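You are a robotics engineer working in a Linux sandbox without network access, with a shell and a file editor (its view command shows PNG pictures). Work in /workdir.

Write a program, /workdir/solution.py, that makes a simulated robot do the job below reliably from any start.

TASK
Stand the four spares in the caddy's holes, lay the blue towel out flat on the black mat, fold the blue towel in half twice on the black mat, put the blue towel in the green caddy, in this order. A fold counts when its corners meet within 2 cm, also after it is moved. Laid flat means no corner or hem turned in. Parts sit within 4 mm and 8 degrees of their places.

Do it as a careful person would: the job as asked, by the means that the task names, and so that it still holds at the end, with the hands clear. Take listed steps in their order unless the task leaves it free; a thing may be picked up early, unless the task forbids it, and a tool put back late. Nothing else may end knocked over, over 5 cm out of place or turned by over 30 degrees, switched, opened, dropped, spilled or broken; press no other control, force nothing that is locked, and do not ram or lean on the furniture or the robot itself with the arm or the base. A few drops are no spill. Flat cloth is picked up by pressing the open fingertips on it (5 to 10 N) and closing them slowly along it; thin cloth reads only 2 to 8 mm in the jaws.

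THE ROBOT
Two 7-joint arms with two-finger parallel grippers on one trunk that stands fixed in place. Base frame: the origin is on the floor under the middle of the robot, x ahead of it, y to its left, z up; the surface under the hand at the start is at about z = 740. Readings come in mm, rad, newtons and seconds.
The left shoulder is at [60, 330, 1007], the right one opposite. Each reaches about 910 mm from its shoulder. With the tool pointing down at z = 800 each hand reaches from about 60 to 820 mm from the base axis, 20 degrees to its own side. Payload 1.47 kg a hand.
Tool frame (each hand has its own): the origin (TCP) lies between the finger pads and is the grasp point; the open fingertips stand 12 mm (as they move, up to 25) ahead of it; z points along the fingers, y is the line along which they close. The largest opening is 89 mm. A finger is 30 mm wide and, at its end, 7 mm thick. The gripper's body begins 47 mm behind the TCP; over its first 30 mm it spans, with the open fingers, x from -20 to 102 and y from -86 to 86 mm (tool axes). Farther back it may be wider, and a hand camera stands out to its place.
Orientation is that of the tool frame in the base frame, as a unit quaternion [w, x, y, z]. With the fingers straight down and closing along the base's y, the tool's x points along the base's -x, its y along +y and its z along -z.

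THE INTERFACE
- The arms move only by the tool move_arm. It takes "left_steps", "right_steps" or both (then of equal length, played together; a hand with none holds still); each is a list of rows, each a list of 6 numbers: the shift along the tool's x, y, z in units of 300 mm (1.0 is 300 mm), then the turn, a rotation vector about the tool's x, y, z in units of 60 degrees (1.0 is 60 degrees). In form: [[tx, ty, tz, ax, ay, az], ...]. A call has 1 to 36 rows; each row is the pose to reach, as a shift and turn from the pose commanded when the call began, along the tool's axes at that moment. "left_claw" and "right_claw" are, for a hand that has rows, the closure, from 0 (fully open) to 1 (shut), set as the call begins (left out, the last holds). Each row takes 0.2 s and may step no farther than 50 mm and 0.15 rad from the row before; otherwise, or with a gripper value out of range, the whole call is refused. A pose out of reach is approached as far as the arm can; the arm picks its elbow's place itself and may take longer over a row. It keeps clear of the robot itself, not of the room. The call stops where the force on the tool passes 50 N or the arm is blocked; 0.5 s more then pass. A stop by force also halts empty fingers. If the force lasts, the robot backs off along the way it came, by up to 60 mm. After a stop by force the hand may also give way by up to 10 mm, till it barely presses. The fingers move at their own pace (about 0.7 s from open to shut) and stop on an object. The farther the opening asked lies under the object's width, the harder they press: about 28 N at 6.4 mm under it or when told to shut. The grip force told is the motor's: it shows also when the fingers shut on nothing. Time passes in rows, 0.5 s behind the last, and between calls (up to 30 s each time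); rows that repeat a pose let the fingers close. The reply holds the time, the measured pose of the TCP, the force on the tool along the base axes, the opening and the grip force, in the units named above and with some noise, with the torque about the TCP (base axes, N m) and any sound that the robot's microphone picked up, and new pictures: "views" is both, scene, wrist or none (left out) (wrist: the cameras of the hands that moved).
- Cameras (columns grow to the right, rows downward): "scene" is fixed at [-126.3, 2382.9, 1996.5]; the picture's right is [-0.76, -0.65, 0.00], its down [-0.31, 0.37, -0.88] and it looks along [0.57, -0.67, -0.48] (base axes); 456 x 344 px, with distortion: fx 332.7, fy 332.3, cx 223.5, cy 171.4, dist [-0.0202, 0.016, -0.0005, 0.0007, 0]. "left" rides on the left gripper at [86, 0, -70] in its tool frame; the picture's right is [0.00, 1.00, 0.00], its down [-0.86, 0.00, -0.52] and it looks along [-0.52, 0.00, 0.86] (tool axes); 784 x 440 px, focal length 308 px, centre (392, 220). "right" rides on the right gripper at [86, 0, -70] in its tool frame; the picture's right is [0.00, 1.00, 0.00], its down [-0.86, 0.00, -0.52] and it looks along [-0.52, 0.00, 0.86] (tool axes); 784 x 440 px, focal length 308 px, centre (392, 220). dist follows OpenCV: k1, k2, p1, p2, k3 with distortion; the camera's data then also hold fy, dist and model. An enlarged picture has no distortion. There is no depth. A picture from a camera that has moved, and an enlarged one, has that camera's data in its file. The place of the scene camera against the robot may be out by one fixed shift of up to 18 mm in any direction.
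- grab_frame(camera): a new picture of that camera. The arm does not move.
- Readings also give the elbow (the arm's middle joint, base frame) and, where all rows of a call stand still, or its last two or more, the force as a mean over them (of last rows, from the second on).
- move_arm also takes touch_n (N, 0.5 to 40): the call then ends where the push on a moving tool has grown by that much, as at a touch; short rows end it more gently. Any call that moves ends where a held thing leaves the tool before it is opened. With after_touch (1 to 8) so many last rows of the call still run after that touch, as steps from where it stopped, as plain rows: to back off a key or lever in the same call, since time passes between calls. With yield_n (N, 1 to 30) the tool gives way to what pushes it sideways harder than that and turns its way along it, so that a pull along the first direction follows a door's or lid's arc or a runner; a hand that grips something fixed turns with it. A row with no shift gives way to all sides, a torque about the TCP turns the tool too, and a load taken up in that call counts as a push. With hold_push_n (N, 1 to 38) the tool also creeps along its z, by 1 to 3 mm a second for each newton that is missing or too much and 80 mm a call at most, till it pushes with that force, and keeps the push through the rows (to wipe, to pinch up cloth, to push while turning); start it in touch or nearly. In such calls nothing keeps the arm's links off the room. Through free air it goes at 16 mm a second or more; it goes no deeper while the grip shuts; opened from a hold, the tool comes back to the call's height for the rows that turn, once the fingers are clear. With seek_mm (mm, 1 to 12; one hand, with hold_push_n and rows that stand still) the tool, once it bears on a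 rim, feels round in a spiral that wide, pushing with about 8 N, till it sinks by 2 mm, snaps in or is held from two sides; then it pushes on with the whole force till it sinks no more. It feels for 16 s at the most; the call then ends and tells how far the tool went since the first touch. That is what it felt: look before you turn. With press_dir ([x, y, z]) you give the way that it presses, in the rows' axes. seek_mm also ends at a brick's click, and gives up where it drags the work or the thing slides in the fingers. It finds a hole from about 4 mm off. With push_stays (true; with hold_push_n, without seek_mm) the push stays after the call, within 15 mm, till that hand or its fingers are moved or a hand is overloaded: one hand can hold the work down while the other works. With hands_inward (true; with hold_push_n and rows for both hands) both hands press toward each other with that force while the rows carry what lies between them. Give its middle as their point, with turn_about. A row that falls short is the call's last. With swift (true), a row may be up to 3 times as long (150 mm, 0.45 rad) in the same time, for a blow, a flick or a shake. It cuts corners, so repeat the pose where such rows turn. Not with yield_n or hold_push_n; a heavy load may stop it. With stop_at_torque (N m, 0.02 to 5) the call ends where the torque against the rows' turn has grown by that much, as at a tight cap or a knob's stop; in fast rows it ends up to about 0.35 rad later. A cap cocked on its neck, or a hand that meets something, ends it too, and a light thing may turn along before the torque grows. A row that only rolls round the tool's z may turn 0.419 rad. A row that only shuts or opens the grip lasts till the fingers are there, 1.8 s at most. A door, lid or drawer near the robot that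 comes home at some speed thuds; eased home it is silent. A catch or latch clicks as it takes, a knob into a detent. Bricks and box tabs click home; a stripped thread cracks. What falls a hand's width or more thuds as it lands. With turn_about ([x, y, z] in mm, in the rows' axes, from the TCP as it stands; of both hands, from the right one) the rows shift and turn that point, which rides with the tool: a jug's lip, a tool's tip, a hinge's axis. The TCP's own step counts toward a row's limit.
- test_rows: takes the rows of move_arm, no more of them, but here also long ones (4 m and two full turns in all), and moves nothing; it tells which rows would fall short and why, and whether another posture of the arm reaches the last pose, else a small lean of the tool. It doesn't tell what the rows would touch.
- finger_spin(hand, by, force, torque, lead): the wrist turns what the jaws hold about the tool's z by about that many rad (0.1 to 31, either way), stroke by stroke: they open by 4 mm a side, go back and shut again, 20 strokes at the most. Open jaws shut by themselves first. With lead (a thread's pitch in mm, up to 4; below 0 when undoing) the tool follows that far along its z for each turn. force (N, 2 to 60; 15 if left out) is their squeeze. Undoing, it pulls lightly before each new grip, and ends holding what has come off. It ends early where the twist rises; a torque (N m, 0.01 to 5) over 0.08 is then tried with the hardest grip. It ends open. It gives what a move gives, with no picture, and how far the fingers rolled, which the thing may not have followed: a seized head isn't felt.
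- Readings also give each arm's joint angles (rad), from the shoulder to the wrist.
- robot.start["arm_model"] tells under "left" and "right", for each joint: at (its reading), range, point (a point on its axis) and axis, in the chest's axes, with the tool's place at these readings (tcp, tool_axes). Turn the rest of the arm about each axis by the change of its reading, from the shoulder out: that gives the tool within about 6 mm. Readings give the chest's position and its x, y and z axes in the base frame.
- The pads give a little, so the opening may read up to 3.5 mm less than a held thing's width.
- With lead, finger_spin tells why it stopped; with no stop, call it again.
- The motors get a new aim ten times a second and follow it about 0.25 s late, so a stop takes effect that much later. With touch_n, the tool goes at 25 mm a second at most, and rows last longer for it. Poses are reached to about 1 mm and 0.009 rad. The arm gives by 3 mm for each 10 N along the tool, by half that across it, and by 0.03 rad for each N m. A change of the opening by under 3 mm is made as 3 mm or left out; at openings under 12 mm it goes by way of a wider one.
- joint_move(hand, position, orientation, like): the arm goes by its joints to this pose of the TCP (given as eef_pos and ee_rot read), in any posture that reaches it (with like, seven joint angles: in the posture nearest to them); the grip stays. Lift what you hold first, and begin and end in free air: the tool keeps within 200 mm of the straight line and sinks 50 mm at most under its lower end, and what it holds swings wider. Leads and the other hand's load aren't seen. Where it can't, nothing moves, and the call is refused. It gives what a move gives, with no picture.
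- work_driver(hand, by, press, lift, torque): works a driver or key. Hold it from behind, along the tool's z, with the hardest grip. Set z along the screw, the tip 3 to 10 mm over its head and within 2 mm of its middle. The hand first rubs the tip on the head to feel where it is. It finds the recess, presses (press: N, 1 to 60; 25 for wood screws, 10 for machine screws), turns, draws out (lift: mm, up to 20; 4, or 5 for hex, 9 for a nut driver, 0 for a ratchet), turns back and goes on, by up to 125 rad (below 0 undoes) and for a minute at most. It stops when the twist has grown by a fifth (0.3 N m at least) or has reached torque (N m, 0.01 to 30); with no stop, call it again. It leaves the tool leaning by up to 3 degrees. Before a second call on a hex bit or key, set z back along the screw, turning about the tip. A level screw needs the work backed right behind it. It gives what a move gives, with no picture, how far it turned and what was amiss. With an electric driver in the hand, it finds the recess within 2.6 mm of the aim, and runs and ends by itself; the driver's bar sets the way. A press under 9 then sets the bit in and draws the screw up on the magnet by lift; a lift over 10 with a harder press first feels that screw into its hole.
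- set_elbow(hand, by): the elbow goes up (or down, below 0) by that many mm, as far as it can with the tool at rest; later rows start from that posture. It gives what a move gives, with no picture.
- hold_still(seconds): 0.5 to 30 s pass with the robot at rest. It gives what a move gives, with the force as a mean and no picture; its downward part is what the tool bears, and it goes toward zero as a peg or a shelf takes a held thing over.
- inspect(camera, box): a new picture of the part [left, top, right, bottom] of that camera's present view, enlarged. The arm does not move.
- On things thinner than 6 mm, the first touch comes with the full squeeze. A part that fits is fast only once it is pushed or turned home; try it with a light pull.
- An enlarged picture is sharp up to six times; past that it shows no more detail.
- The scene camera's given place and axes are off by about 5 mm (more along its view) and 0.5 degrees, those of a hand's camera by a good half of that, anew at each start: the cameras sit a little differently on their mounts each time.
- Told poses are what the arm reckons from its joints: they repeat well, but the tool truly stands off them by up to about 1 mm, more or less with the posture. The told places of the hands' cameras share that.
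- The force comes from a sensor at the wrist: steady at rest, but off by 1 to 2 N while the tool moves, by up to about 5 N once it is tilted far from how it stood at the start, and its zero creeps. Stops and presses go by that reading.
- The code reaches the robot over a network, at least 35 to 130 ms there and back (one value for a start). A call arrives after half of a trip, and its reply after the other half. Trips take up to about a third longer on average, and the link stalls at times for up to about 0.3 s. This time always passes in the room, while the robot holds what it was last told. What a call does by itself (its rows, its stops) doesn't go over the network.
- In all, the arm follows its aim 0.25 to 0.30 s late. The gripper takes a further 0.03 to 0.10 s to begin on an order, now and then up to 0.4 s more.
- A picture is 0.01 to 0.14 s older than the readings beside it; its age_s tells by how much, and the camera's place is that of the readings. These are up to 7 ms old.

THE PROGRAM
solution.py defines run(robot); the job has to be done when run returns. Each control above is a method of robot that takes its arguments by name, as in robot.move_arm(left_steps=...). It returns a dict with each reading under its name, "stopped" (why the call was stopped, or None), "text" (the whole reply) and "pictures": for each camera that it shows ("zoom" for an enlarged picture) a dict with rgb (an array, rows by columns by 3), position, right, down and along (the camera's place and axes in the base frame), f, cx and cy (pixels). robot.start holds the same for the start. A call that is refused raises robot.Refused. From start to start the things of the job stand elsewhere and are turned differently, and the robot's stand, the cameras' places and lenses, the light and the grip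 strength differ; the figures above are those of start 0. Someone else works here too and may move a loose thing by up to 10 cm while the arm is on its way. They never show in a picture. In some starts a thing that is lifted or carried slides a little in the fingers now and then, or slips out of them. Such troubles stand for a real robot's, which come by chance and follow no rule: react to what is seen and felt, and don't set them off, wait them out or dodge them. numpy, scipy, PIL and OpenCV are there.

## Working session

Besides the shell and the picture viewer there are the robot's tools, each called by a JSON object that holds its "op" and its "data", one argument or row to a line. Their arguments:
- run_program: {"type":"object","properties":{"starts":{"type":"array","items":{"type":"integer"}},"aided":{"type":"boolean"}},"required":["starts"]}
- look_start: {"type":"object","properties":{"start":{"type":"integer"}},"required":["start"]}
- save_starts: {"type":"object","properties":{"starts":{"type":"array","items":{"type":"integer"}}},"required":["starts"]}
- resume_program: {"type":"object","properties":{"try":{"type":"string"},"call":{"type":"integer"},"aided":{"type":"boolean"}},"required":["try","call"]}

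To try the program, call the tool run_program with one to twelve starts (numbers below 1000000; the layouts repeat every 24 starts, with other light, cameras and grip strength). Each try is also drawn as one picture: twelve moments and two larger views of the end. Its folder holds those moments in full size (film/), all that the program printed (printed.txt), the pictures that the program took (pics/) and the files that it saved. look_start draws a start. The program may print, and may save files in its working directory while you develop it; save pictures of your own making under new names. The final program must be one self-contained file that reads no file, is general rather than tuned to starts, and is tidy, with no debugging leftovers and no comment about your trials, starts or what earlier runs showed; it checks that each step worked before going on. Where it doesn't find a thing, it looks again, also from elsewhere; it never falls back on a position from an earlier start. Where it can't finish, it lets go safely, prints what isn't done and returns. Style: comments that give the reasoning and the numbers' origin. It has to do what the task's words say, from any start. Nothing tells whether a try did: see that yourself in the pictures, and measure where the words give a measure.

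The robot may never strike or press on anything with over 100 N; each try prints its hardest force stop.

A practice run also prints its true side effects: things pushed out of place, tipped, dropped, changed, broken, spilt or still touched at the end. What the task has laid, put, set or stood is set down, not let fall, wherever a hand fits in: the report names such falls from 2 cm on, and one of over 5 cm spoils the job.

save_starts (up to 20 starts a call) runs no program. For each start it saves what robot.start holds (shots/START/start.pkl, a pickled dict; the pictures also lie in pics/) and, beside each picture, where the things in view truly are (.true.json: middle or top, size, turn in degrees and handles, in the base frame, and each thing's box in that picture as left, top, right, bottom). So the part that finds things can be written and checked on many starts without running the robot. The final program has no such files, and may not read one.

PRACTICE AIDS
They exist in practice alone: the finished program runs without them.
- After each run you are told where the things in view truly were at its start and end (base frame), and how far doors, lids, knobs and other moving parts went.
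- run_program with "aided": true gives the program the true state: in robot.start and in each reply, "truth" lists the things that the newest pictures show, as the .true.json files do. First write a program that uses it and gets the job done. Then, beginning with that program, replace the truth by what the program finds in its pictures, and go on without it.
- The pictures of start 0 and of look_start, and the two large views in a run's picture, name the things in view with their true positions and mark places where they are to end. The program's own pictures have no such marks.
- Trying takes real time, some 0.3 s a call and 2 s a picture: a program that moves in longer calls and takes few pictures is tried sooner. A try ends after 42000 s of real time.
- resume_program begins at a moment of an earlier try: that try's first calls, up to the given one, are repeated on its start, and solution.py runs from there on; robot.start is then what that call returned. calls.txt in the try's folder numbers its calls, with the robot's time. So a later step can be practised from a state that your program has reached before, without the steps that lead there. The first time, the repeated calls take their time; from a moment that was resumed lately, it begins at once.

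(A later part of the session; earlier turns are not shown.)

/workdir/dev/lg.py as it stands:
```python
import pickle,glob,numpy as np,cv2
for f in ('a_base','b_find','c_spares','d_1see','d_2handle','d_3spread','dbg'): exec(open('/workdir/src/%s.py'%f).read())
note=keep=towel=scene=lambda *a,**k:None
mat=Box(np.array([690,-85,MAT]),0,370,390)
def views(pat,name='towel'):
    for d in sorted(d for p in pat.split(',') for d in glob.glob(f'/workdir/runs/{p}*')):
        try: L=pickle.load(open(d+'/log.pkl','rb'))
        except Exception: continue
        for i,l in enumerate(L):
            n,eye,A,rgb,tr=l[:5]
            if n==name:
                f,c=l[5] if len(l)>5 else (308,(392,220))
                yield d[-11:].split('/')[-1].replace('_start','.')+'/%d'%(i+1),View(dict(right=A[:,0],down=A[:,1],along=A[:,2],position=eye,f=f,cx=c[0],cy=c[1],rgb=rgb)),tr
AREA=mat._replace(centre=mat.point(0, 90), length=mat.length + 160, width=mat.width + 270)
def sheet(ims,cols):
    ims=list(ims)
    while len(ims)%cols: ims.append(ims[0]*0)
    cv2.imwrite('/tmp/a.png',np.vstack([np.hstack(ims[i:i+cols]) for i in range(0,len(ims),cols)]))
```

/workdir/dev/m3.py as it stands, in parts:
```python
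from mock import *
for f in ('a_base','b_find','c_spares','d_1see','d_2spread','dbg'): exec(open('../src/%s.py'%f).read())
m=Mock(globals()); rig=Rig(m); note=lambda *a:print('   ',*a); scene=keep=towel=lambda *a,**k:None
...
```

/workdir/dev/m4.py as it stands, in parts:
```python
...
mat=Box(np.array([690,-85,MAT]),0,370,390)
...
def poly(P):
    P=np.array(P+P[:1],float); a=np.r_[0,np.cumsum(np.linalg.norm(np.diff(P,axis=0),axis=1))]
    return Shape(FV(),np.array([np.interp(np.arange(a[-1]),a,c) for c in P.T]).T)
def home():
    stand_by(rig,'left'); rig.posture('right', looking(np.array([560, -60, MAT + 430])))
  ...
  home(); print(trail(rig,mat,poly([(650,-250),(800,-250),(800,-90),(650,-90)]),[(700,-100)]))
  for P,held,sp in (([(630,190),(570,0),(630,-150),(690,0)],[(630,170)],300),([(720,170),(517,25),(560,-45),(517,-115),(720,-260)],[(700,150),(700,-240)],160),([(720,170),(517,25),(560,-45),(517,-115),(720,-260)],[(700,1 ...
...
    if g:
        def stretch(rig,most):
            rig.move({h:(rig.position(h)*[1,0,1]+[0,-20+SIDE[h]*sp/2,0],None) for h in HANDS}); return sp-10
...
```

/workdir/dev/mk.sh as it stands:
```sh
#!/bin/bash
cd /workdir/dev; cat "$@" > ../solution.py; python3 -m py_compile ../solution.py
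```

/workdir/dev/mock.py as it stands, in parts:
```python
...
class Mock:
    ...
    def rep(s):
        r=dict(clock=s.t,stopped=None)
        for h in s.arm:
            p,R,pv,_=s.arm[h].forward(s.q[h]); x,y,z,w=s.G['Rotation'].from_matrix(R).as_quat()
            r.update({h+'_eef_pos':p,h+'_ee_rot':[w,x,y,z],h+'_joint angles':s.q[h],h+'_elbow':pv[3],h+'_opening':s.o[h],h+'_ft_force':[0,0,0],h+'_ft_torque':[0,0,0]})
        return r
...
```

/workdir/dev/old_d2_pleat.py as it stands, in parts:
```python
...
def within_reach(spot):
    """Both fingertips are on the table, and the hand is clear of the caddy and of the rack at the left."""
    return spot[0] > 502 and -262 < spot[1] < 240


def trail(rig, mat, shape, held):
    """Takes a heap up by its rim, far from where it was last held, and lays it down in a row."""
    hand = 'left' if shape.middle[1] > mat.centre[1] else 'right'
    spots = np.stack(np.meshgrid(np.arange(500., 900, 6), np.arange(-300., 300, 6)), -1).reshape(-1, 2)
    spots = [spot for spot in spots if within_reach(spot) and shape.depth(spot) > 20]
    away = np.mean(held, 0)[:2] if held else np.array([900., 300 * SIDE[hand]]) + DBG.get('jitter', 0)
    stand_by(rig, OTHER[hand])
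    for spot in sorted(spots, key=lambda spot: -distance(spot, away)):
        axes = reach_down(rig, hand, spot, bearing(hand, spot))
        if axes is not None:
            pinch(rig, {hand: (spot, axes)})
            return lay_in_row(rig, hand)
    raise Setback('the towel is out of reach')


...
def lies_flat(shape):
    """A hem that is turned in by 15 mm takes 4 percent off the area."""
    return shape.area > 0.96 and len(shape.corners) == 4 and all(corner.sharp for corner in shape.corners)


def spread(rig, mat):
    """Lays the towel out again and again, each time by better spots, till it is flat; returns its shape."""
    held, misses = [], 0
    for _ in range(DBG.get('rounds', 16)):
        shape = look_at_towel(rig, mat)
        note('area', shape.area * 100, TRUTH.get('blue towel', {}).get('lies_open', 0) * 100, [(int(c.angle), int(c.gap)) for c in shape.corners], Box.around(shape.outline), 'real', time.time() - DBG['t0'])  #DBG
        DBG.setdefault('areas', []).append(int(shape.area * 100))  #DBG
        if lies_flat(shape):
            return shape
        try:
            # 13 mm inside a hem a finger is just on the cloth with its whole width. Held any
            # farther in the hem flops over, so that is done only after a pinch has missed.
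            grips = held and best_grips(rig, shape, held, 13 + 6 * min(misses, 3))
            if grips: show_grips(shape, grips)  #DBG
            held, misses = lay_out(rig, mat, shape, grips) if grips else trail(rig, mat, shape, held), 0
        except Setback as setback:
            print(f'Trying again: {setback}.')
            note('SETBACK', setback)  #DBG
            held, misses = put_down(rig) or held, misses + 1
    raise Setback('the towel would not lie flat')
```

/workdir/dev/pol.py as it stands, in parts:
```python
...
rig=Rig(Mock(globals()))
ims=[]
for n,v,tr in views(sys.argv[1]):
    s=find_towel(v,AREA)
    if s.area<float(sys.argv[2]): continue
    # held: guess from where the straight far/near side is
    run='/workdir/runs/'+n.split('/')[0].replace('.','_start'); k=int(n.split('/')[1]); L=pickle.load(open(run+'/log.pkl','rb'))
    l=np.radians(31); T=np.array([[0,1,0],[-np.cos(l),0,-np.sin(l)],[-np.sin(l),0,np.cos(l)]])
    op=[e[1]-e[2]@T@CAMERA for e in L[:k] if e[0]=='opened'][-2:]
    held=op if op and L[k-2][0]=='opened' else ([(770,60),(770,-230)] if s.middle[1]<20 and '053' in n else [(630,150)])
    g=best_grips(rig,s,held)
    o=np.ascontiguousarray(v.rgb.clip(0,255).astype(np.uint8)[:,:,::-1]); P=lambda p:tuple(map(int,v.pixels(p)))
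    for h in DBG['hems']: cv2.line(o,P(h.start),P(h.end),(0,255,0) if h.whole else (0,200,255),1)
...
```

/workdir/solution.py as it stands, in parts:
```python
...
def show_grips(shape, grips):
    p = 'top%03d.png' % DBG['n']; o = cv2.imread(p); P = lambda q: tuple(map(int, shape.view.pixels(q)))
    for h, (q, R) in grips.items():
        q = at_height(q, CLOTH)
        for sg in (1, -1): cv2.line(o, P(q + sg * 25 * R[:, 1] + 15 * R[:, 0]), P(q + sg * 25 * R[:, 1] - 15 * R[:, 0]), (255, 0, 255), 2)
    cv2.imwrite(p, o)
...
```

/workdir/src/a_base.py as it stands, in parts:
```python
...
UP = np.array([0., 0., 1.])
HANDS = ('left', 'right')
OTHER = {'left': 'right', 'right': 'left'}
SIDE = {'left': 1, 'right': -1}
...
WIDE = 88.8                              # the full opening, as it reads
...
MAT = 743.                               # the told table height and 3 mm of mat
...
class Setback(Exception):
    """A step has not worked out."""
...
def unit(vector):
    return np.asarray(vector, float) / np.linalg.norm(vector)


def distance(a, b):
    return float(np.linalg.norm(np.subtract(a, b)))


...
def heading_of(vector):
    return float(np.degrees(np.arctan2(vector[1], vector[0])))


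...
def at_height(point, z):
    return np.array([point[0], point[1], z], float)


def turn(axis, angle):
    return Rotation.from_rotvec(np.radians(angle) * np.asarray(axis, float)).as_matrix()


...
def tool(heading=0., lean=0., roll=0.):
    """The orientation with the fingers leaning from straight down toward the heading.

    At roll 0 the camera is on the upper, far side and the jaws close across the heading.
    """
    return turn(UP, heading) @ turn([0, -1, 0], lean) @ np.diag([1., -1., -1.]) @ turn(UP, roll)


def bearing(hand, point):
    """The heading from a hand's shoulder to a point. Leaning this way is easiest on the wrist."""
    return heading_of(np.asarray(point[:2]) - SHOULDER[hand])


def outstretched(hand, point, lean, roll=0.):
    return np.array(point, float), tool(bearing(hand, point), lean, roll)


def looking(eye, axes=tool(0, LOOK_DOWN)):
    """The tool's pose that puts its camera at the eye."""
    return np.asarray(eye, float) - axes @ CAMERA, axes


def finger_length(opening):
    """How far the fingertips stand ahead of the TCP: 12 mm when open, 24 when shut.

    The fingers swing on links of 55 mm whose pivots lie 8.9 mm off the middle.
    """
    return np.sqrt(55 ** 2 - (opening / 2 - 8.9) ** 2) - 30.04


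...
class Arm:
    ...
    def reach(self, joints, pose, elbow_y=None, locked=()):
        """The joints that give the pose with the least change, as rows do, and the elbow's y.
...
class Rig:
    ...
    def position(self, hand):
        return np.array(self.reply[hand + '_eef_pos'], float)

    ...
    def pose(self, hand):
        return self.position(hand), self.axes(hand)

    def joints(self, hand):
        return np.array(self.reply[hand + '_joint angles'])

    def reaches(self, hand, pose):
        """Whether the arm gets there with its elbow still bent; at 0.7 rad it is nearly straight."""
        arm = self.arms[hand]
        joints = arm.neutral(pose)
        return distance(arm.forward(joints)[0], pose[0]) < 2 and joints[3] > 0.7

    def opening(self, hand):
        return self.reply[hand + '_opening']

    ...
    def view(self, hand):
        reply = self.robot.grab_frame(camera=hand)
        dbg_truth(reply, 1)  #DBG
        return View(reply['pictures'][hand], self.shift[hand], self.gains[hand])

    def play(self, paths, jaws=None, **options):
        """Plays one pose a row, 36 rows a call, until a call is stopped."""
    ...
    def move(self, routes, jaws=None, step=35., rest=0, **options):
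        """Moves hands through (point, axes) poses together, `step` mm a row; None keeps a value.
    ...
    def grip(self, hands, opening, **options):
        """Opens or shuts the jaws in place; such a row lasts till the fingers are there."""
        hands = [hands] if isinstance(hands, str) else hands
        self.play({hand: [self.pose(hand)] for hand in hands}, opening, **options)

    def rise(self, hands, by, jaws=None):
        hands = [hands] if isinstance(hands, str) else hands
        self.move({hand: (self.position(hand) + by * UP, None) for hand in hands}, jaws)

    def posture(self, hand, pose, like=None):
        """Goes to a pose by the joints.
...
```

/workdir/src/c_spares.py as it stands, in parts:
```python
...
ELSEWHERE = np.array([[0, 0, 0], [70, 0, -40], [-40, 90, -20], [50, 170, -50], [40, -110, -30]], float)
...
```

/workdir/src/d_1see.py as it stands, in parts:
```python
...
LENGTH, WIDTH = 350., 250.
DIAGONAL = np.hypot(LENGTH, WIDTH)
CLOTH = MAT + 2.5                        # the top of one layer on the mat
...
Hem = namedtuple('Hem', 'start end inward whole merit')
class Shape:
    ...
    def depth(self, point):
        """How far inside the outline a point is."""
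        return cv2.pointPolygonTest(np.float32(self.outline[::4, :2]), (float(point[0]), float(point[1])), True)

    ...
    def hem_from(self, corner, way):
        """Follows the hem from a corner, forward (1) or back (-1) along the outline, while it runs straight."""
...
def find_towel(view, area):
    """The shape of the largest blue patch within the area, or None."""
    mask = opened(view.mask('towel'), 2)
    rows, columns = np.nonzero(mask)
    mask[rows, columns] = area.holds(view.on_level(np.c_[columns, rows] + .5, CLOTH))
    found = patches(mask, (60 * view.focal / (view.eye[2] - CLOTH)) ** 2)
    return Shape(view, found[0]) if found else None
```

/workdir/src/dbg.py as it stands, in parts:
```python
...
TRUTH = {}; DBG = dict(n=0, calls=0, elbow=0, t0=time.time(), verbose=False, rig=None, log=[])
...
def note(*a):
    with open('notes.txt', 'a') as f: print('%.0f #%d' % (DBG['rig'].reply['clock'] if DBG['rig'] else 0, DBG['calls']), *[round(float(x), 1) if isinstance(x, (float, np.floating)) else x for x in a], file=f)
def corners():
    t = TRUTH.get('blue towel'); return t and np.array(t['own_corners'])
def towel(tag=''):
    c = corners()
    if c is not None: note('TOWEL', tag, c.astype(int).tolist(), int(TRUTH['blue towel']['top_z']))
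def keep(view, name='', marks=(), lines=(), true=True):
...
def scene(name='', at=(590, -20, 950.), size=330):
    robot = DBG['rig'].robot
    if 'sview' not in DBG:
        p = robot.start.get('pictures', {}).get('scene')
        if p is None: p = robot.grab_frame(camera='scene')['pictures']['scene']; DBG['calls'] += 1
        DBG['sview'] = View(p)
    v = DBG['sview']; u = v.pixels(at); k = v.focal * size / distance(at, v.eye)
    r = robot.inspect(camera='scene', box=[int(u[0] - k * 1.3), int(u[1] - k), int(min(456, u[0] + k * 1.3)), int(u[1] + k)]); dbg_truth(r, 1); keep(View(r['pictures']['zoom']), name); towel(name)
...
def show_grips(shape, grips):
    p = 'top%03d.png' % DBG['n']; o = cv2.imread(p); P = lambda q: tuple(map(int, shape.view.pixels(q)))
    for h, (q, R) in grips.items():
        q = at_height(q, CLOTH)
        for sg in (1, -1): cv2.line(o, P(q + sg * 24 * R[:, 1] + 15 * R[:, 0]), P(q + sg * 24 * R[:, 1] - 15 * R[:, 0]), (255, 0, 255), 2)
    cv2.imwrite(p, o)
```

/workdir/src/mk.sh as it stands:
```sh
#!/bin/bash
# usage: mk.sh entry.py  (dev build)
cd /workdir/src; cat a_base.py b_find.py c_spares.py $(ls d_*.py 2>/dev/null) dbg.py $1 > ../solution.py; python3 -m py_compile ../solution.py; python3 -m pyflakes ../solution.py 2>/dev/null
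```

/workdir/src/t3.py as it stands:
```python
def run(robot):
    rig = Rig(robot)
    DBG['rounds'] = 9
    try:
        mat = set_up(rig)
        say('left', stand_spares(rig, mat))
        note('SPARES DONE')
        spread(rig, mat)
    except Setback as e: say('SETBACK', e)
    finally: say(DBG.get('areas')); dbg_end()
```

View /tmp/a.png

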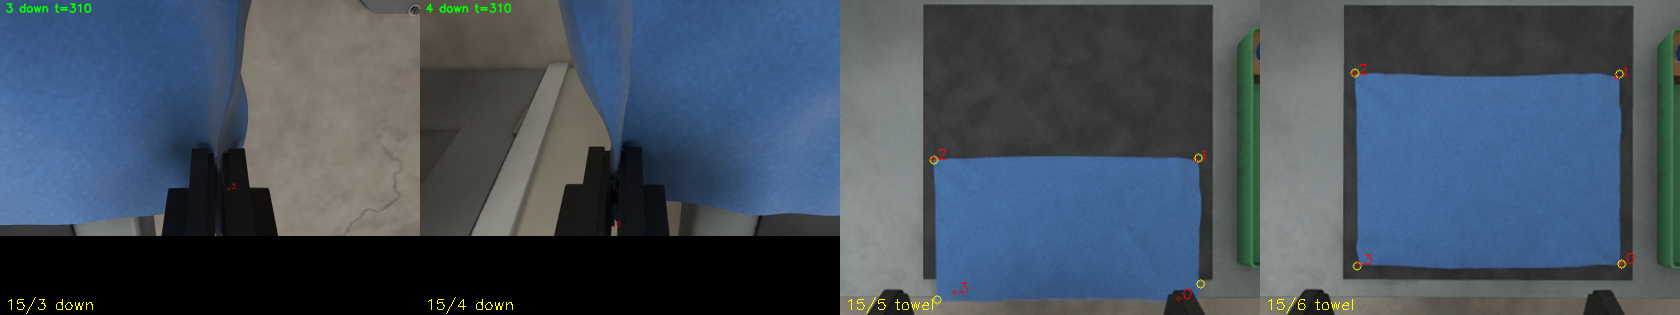

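```bash
cd /workdir/src; cp d_2spread.py ../dev/old_d2_pleat.py; cat > d_2handle.py <<'P'


# ---------------------------------------------------------------------------------- handling cloth

EMPTY = 0.9                              # shut jaws read up to 0.4 mm; with one layer in them, 1.5 or more
PINCH = 42                               # jaws this wide raise a ridge; narrower ones slide over the cloth


def touching(point, axes, opening):
    """The pose in which the fingertips' lowest edge is on the mat at the point."""
    edge = [-15 * np.sign(axes[2, 0]) * (abs(axes[2, 0]) > 0.05), 0, finger_length(opening)]
    return at_height(point, MAT) - axes @ edge, axes


def raised(pose, by):
    return pose[0] + by * UP, pose[1]


def reach_down(rig, hand, spot, heading):
    """The steepest orientation that reaches the spot with the jaws closing across a heading, or None.

    Both fingertips have to touch, so the tool can lean only along that heading; backward by
    little, as that brings the camera down.
    """
    for lean in (0, 15, -15, 28):
        if rig.reaches(hand, raised(touching(spot, tool(heading, lean), PINCH), 10)):
            return tool(heading, lean)


def check_cloth(rig, hands):
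    for hand in hands:
        if rig.opening(hand) < EMPTY:
            raise Setback(f'the {hand} hand has no cloth in it')


def press(rig, poses, opening, force):
    """Sets the fingertips down at {hand: pose} and tilts the hands till both fingers bear.

    The hands are so stiff that one layer more under a finger lifts the other off the cloth.
    """
    def load(hand):
        return np.array([rig.reply[hand + '_ft_force'], rig.reply[hand + '_ft_torque']])

    rig.move({hand: [raised(pose, 110), raised(pose, 30)] for hand, pose in poses.items()}, opening, rest=2)
    free = {hand: load(hand) for hand in poses}
    rig.move({hand: raised(pose, 4) for hand, pose in poses.items()}, step=5, touch_n=5)
    tilts = dict.fromkeys(poses, 0.)
    for _ in range(6):
        rig.play({hand: [(rig.position(hand), rig.axes(hand) @ turn([1, 0, 0], tilt))] * 2
                  for hand, tilt in tilts.items()}, opening, hold_push_n=force)
        for hand, tilt in tilts.items():
            push, torque = (load(hand) - free[hand]) @ rig.axes(hand)
            # Where the push acts: -1 and 1 are the two fingertips.
            where = (1000 * torque[0] + finger_length(opening) * push[1]) / max(-push[2], 2) / (opening / 2 + 3.5)
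            tilts[hand] = 0. if abs(where) < 0.6 else -tilt / 2 if tilt * where < 0 else np.sign(where) * (abs(tilt) or 1.5)
            DBG.setdefault('lv', []).append('%s%.1f' % (hand[0], where))  #DBG
        if not any(tilts.values()):
            break
    note('level', *DBG.pop('lv'))  #DBG


def pinch(rig, spots):
    """Presses the open fingertips on the cloth at {hand: (point, axes)} and closes them along it."""
    press(rig, {hand: touching(*spot, PINCH) for hand, spot in spots.items()}, PINCH, 8)
    rig.play({hand: [rig.pose(hand)] * 2 for hand in spots}, 0, hold_push_n=8)
    rig.rise(list(spots), 40)
    note('pinch', [rig.opening(hand) for hand in spots]); towel('pinched')  #DBG
    check_cloth(rig, spots)


def drag(rig, spots, goals):
    """Slides the towel over the table under the fingertips, which unlike a pinch leaves no crease."""
    axes = tool(0, 15)
    poses = {hand: touching(spot, axes, PINCH) for hand, spot in spots.items()}
    rig.move({hand: [raised(pose, 110), raised(pose, 20)] for hand, pose in poses.items()}, PINCH)
    rig.move({hand: raised(pose, 3) for hand, pose in poses.items()}, step=5, touch_n=4)
    push = dict(hold_push_n=4, press_dir=(axes.T @ -UP).tolist())
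    rig.play({hand: [rig.pose(hand)] * 2 for hand in spots}, **push)
    rig.move({hand: (rig.position(hand) + at_height(goals[hand] - spots[hand], 0), None) for hand in spots}, step=12, **push)
    rig.rise(list(spots), 70)


def shake(rig, hands, times=2):
    """Jerks the cloth up and down by 100 mm, which shakes out folds that friction would keep."""
    rig.play({hand: [raised(rig.pose(hand), by) for by in (-100, -100, 0, 0) * times + (0, 0)] for hand in hands},
             swift=True)
    check_cloth(rig, hands)


def abreast(y, span, *stages):
    """Routes for two hands side by side, their cameras outward, through (x, height over the mat, lean) stages."""
    return {hand: [(np.array([x, y + SIDE[hand] * span / 2, MAT + height]), tool(0, lean, -90 * SIDE[hand]))
                   for x, height, lean in stages] for hand in HANDS}


def stretch(rig, most):
    """Draws the hands apart till the cloth pulls with 3 N; returns the span that leaves it just slack."""
    more = (most - distance(*map(rig.position, HANDS))) / 2
    rig.move({hand: (rig.position(hand) + [0, SIDE[hand] * more, 0], None) for hand in HANDS}, step=5, touch_n=3)
    check_cloth(rig, HANDS)
    note('span', distance(*map(rig.position, HANDS)), [rig.opening(hand) for hand in HANDS])  #DBG
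    return distance(*map(rig.position, HANDS)) - 10


def release(rig, hands, opening=32):
    """Lets go and draws off; returns where."""
    points = [rig.position(hand) for hand in hands]
    rig.grip(hands, opening)
    rig.rise(hands, 70)
    return points


def stand_by(rig, hand):
    rig.posture(hand, outstretched(hand, (440, 310 * SIDE[hand], 1100), 25))


def look_at_towel(rig, mat):
    """The towel's shape, from where the open fingers hide nothing on the table."""
    area = mat._replace(centre=mat.point(0, 90), length=mat.length + 160, width=mat.width + 270)
    stand_by(rig, 'left')
    for offset in ELSEWHERE:
        rig.posture('right', looking(np.array([570, -60, MAT + 430]) + offset))
        rig.grip('right', WIDE)
        shape = find_towel(rig.view('right'), area)
        if shape is not None:
            keep(shape.view, 'towel', [c.point for c in shape.corners]); towel()  #DBG
            return shape
    raise Setback('the towel is not to be seen')


def lay_in_row(rig, hand):
    """Shakes out what one hand holds and draws it down across the mat; returns where it let go."""
    rig.move({hand: [outstretched(hand, at_height(rig.position(hand), MAT + 360), 30),
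                     outstretched(hand, (630, -170 * SIDE[hand], MAT + 360), 40)]})
    shake(rig, [hand])
    rig.move({hand: [outstretched(hand, (630, 70 * SIDE[hand], MAT + 80), 10),
                     outstretched(hand, (630, 130 * SIDE[hand], MAT + 45), 0)]})
    return release(rig, [hand])


def put_down(rig):
    """Frees the hands after a setback. Cloth that hangs from them is laid on the mat first.

    Returns where they then let it go, or None if none was hanging.
    """
    low = [hand for hand in HANDS if rig.position(hand)[2] < MAT + 110]
    aloft = [hand for hand in HANDS if EMPTY < rig.opening(hand) < 20 and hand not in low]
    if low:
        rig.move({hand: (at_height(rig.position(hand), MAT + 35), None) for hand in low}, step=5, touch_n=3)
        release(rig, low)
    if len(aloft) == 2:
        span = min(distance(*map(rig.position, HANDS)), 300)
        rig.move(abreast(-40, span, (540, 370, 10), (560, 200, 10), (700, 45, 10)))
        return release(rig, HANDS)
    if aloft:
        stand_by(rig, OTHER[aloft[0]])
        return lay_in_row(rig, aloft[0])
P
rm d_2spread.py; cat > d_3spread.py <<'P'


# ---------------------------------------------------------------------------------- spreading

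def within_reach(spot):
    """Both fingertips are on the table, and the hand is clear of the caddy and of the rack at the left."""
    return spot[0] > 502 and -262 < spot[1] < 215


def trail(rig, mat, shape, held):
    """Takes a heap up by its rim, far from where it was last held, and lays it down in a row."""
    hand = 'left' if shape.middle[1] > mat.centre[1] else 'right'
    spots = np.stack(np.meshgrid(np.arange(500., 900, 6), np.arange(-300., 300, 6)), -1).reshape(-1, 2)
    spots = [spot for spot in spots if within_reach(spot) and shape.depth(spot) > 20]
    away = np.mean(held, 0)[:2] if held else np.array([900., 300 * SIDE[hand]]) + DBG.get('jitter', 0)
    stand_by(rig, OTHER[hand])
    for spot in sorted(spots, key=lambda spot: -distance(spot, away)):
        axes = reach_down(rig, hand, spot, bearing(hand, spot))
        if axes is not None:
            pinch(rig, {hand: (spot, axes)})
            return lay_in_row(rig, hand)
    raise Setback('the towel is out of reach')


def grips_at(rig, spots):
    """{hand: (spot, axes)} with the jaws closing across the line between two spots, if both hands get there.

    The ridge that they raise then runs from hand to hand, and the cloth hangs from it in one plane.
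    """
    left, right = sorted(spots, key=lambda spot: -spot[1])
    # The wrists need 150 mm, and one hand cannot work behind the other.
    if distance(left, right) > 150 and left[1] - right[1] > 0.5 * distance(left, right):
        grips = {hand: (spot, reach_down(rig, hand, spot, heading_of(SIDE[hand] * (left - right))))
                 for hand, spot in zip(HANDS, (left, right))}
        if all(within_reach(spot) and axes is not None for spot, axes in grips.values()):
            return grips


def spot_near(shape, end, other, inward, margin):
    """Where to pinch near one end of a line: on the line, or just inside it if it is a hem."""
    way = unit(other - end)
    across = np.cross(UP, way) if inward is None else inward
    offsets = np.arange(-40 if inward is None else -8, 61, 2)
    for along in range(17 + margin, 70, 3):           # at 17 mm the finger is on the cloth with its whole width
        point = end + along * way
        on = [offset for offset in offsets if shape.depth(point + offset * across) > 0]
        if len(on) > 18:
            # The outer finger goes 5 mm inside a hem.
            first = on[0] if inward is None or on[0] > offsets[0] else 0
            return point + across * min(first + PINCH / 2 + 5 + margin if inward is not None else 10, (first + on[-1]) / 2)
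    return end + 40 * way


def best_grips(rig, shape, held, margin):
    """Where the two hands should take the towel next, and the hem that this is, if it is one.

    What hung lowest at the last lay is a true corner and lies open; where it was held it may be
    bunched. Held by a hem that starts at such a corner, all the rest of the towel hangs free.
    """
    def freshness(corner):
        return min(150, *(distance(corner.tip[:2], point[:2]) for point in held))

    hems = [shape.hem_from(corner, way) for corner in shape.corners if corner.square and freshness(corner) > 90
            for way in (1, -1)]
    # Held by a short hem, the towel would only come to lie lengthwise, with its long hems out of reach.
    hems = [hem for hem in hems if not (hem.whole and distance(hem.start, hem.end) < WIDTH + 12)]
    DBG['hems'] = hems  #DBG
    pairs = sorted(combinations(shape.corners, 2),
                   key=lambda pair: -distance(pair[0].tip, pair[1].tip) - sum(map(freshness, pair)) / 2)
    for line in sorted(hems, key=lambda hem: -hem.merit) + [Hem(a.tip, b.tip, None, False, 0) for a, b in pairs]:
        grips = grips_at(rig, [spot_near(shape, *ends, line.inward, margin)
                               for ends in ((line.start, line.end), (line.end, line.start))])
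        if grips:
            return grips, line
    return None, None


def hang(rig, grips):
    """Lifts the towel by two spots, shakes it and pulls it taut; returns the span of the hands."""
    pinch(rig, grips)
    rig.move(abreast(-20, distance(*map(rig.position, HANDS)) - 20, (590, 370, 10)))
    span = stretch(rig, DIAGONAL)
    rig.move(abreast(-20, span - 15, (590, 370, 10)))
    shake(rig, HANDS)
    if DBG.get('scene'): scene('hung')  #DBG
    return stretch(rig, DIAGONAL)


def draw_on(rig, mat, span):
    """Draws the hanging towel on over the table's edge, which strokes its lower corners open."""
    note('draw on')  #DBG
    # A long hem is held with a span of 320 mm. Any more has to stay off the caddy, any less within reach.
    y = mat.centre[1] + abs(span - 320) / 2
    near = mat.point(-mat.length / 2)[0]
    # The longer the line between the hands, the shorter is what hangs from it.
    end = near + np.interp(span, [220, 320, 390], [290, 240, 215])
    rig.move(abreast(y, span, (near - 85, 370, 0), (near - 85, 90, 0)), rest=2)
    rig.move(abreast(y, span, (end - 90, 60, 8), (end, 34, np.interp(end, [700, 795], [5, 30]))), step=25)
    check_cloth(rig, HANDS)
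    return release(rig, HANDS)


def far_corners(shape):
    """{hand: corner} for the two corners that are farthest from the robot."""
    corners = sorted(shape.corners, key=lambda corner: -corner.point[0])[:2]
    if len(corners) < 2:
        raise Setback('the towel shows no corners')
    return dict(zip(HANDS, sorted(corners, key=lambda corner: -corner.point[1])))


def lay_flat(rig, mat, span):
    """Lays the towel down from its far hem toward the robot.

    The pinch has folded the held hem, so that is let go just past the table's edge, where it
    drops open. Then the towel is slid back on to the mat.
    """
    note('lay flat')  #DBG
    y, near = mat.centre[1], mat.point(-mat.length / 2)[0]
    rig.move(abreast(y, span, (near + 300, 290, 35), (near + 300, 250, 35)), rest=2)
    rig.move(abreast(y, span, (near + 105, 80, 5), (near - 48, 55, 0), (near - 48, 26, 0)), step=25)
    check_cloth(rig, HANDS)
    release(rig, HANDS)
    corners = far_corners(look_at_towel(rig, mat))
    spots = {hand: corner.tip - [14, 36 * SIDE[hand], 0] for hand, corner in corners.items()}
    apart = distance(*spots.values())
    goals = {hand: np.array([near + WIDTH + 5, y + SIDE[hand] * apart / 2, CLOTH]) for hand in HANDS}
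    drag(rig, spots, goals)
    return list(goals.values())


def lies_flat(shape):
    """A hem that is turned in by 15 mm takes 4 percent off the area."""
    return shape.area > 0.99 and len(shape.corners) == 4 and all(corner.sharp for corner in shape.corners)


def spread(rig, mat):
    """Lays the towel out again and again, each time by better spots, till it is flat; returns its shape."""
    held, misses, laid = [], 0, False
    for _ in range(DBG.get('rounds', 16)):
        shape = look_at_towel(rig, mat)
        note('area', shape.area * 100, TRUTH.get('blue towel', {}).get('lies_open', 0) * 100, [(int(c.angle), int(c.gap)) for c in shape.corners], 'real', time.time() - DBG['t0'])  #DBG
        DBG.setdefault('areas', []).append(int(shape.area * 100))  #DBG
        if lies_flat(shape):
            return shape
        try:
            grips, line = best_grips(rig, shape, held, 4 * (misses % 4)) if held else (None, None)
            if grips is None:
                held, laid = trail(rig, mat, shape, held), False
            else:
                show_grips(shape, grips)  #DBG
                span = hang(rig, grips)
                # If laying it flat has just failed, it is turned over, to be taken by its other hem.
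                laid = line.whole and span > LENGTH - 50 and not laid
                held = (lay_flat if laid else draw_on)(rig, mat, span)
            misses = 0
        except Setback as setback:
            print(f'Trying again: {setback}.')
            note('SETBACK', setback)  #DBG
            held, misses = put_down(rig) or held, misses + 1
    raise Setback('the towel would not lie flat')
P
sed -i "s/q + sg \* 25 \* R/q + sg * 24 * R/g" dbg.py
cd ../dev; sed -i "s/'d_2spread'/'d_2handle','d_3spread'/" lg.py m4.py
python3 - <<'P'
s=open('/workdir/dev/m4.py').read()
s=s[:s.index("  for P,held,sp in")]+'''  for P,held,sp in (([(630,190),(570,0),(630,-150),(690,0)],[(630,170)],300),([(720,170),(517,25),(560,-45),(517,-115),(720,-260)],[(700,150),(700,-240)],160),([(720,170),(517,25),(560,-45),(517,-115),(720,-260)],[(700,150),(700,-240)],395),
   ([(770,90),(520,90),(520,-260),(770,-260)],[(750,70),(750,-240)],330),([(830,40),(490,40),(490,-210),(830,-210)],[(800,20),(800,-190)],400),([(770,90),(520,90),(520,-260),(770,-260)],[(530,70),(530,-240)],225)):
    home(); o=poly(P); g,l=best_grips(rig,o,held,0); print(g and [v[0] for v in g.values()], l)
    if g:
        def stretch(rig,most):
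            rig.move({h:(rig.position(h)*[1,0,1]+[0,-20+SIDE[h]*sp/2,0],None) for h in HANDS}); return sp-10
        look_at_towel=lambda *a:(home(),poly([(665,90),(480,90),(480,-260),(665,-260)]))[1]
        print((lay_flat if sp==330 else draw_on)(rig,mat,hang(rig,g)))
'''
open('/workdir/dev/m4.py','w').write(s)
s=open('/workdir/dev/mock.py').read()
s=s.replace("h+'_ft_force':[0,0,0]","h+'_ft_force':[0,0,0],h+'_ft_torque':[0,0,0]"); open('/workdir/dev/mock.py','w').write(s)
P
python3 m4.py | grep -v 'level\|pinch \['
```

```text
[array([630., 130., 788.])]
[array([ 630., -130.,  788.])]
[array([630. , 131. , 745.5]), array([ 629.8, -102.2,  745.5])] Hem(start=array([630. , 190. , 745.5]), end=array([ 629.8, -149.2,  745.5]), inward=None, whole=False, merit=0)
    draw on
[array([760.,  75., 777.]), array([ 760., -215.,  777.])]
[array([708.3, 138.3, 745.5]), array([546.6,  13.8, 745.5])] Hem(start=array([517.6,  25. , 745.5]), end=array([718.4, 168.8, 745.5]), inward=array([ 0.6, -0.8, -0. ]), whole=False, merit=306.9431488840281)
    draw on
[array([795.,  75., 777.]), array([795., -75., 777.])]
[array([708.3, 138.3, 745.5]), array([546.6,  13.8, 745.5])] Hem(start=array([517.6,  25. , 745.5]), end=array([718.4, 168.8, 745.5]), inward=array([ 0.6, -0.8, -0. ]), whole=False, merit=306.9431488840281)
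    draw on
[array([721.8, 140. , 777. ]), array([ 721.8, -245. ,  777. ])]
[array([548. ,  73. , 745.5]), array([ 548. , -243. ,  745.5])] Hem(start=array([520. ,  90. , 745.5]), end=array([ 520. , -260. ,  745.5]), inward=array([ 1.,  0., -0.]), whole=True, merit=360.0)
    lay flat
[array([760. ,  53.9, 745.5]), array([ 760. , -223.9,  745.5])]
[array([502.6,  23.3, 745.5]), array([ 817.4, -193.3,  745.5])] Hem(start=array([490. ,  40. , 745.5]), end=array([ 830. , -210. ,  745.5]), inward=None, whole=False, merit=0)
press:44 err 7.2 jump 0.43 elbow -316 {'left': [0.84, 0.47, -0.25, 1.95, 0.16, 0.74, 3.03], 'right': [0.35, 1.09, -0.18, 0.98, -0.31, 0.78, 1.09]}
    draw on
[array([720., 145., 777.]), array([ 720., -245.,  777.])]
[array([742. ,  73. , 745.5]), array([ 742. , -243. ,  745.5])] Hem(start=array([770. ,  90. , 745.5]), end=array([ 770. , -260. ,  745.5]), inward=array([-1., -0.,  0.]), whole=True, merit=360.0)
    draw on
[array([795.,  75., 777.]), array([ 795., -140.,  777.])]
```

```bash
cd /workdir/src; python3 - <<'P'
s=open('a_base.py').read()
s=s.replace('''        """Whether the arm gets there with its elbow still bent; at 0.7 rad it is nearly straight."""''','''        """Whether the arm gets there with its elbow still bent and its wrist short of the stop at 3.05 rad."""''')
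s=s.replace("< 2 and joints[3] > 0.7","< 2 and joints[3] > 0.7 and abs(joints[6]) < 2.9")
open('a_base.py','w').write(s)
s=open('d_2handle.py').read()
old=s[s.index('def abreast'):s.index('def stretch')]
s=s.replace(old,'''def abreast(rig, y, span, *stages):
    """Routes for two hands side by side through (x, height over the mat, lean) stages.

    The jaws close across the line between the hands; each camera stays on the side that it is on.
    """
    line = rig.position('left') - rig.position('right')
    return {hand: [(np.array([x, y + SIDE[hand] * span / 2, MAT + height]),
                    tool(0, lean, -90 * np.sign(rig.axes(hand)[:, 0] @ line))) for x, height, lean in stages]
            for hand in HANDS}


''')
s=s.replace("rig.move(abreast(","rig.move(abreast(rig, ")
open('d_2handle.py','w').write(s)
s=open('d_3spread.py').read()
s=s.replace("rig.move(abreast(","rig.move(abreast(rig, ")
old=s[s.index("    # The wrists need 150 mm"):s.index("def spot_near")]
s=s.replace(old,'''    # The wrists need 150 mm, and one hand cannot work behind the other.
    if distance(left, right) < 150 or left[1] - right[1] < 0.5 * distance(left, right):
        return None
    grips = {}
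    for hand, spot in zip(HANDS, (left, right)):
        outward = heading_of(SIDE[hand] * (left - right))
        axes = reach_down(rig, hand, spot, outward)
        if axes is None and distance(left, right) > 300:       # there is room for a camera between the hands
            axes = reach_down(rig, hand, spot, outward + 180)
        if axes is None or not within_reach(spot):
            return None
        grips[hand] = spot, axes
    return grips


''')
open('d_3spread.py','w').write(s)
P
cd ../dev; python3 m4.py | grep 'err\|!!'; cd ../src; sed -i "s/DBG\['rounds'\] = 9/DBG['rounds'] = 8/" t3.py; ./mk.sh t3.py; cd ../dev; python3 - <<'P'
s=open('pol.py').read()
a=s.index("    # held: guess"); b=s.index("    o=np.ascont")
s=s[:a]+'''    run='/workdir/runs/'+n.split('/')[0].replace('.','_start'); k=int(n.split('/')[1])
    c=np.array(tr['blue towel']['own_corners'])
    ext=sorted(s.corners,key=lambda c:c.tip[1]); held=[ext[0].tip,ext[-1].tip] if s.area<0.66 else [(770,60),(770,-230)]
    g,l=best_grips(rig,s,held,0)
'''+s[b:]
s=s.replace("for n,v,tr in views(sys.argv[1]):","for n,v,tr in list(views(sys.argv[1]))[int(sys.argv[3])::int(sys.argv[4])]:")
open('pol.py','w').write(s)
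P
python3 pol.py 057 0.28 1 3
```

```text
33
```

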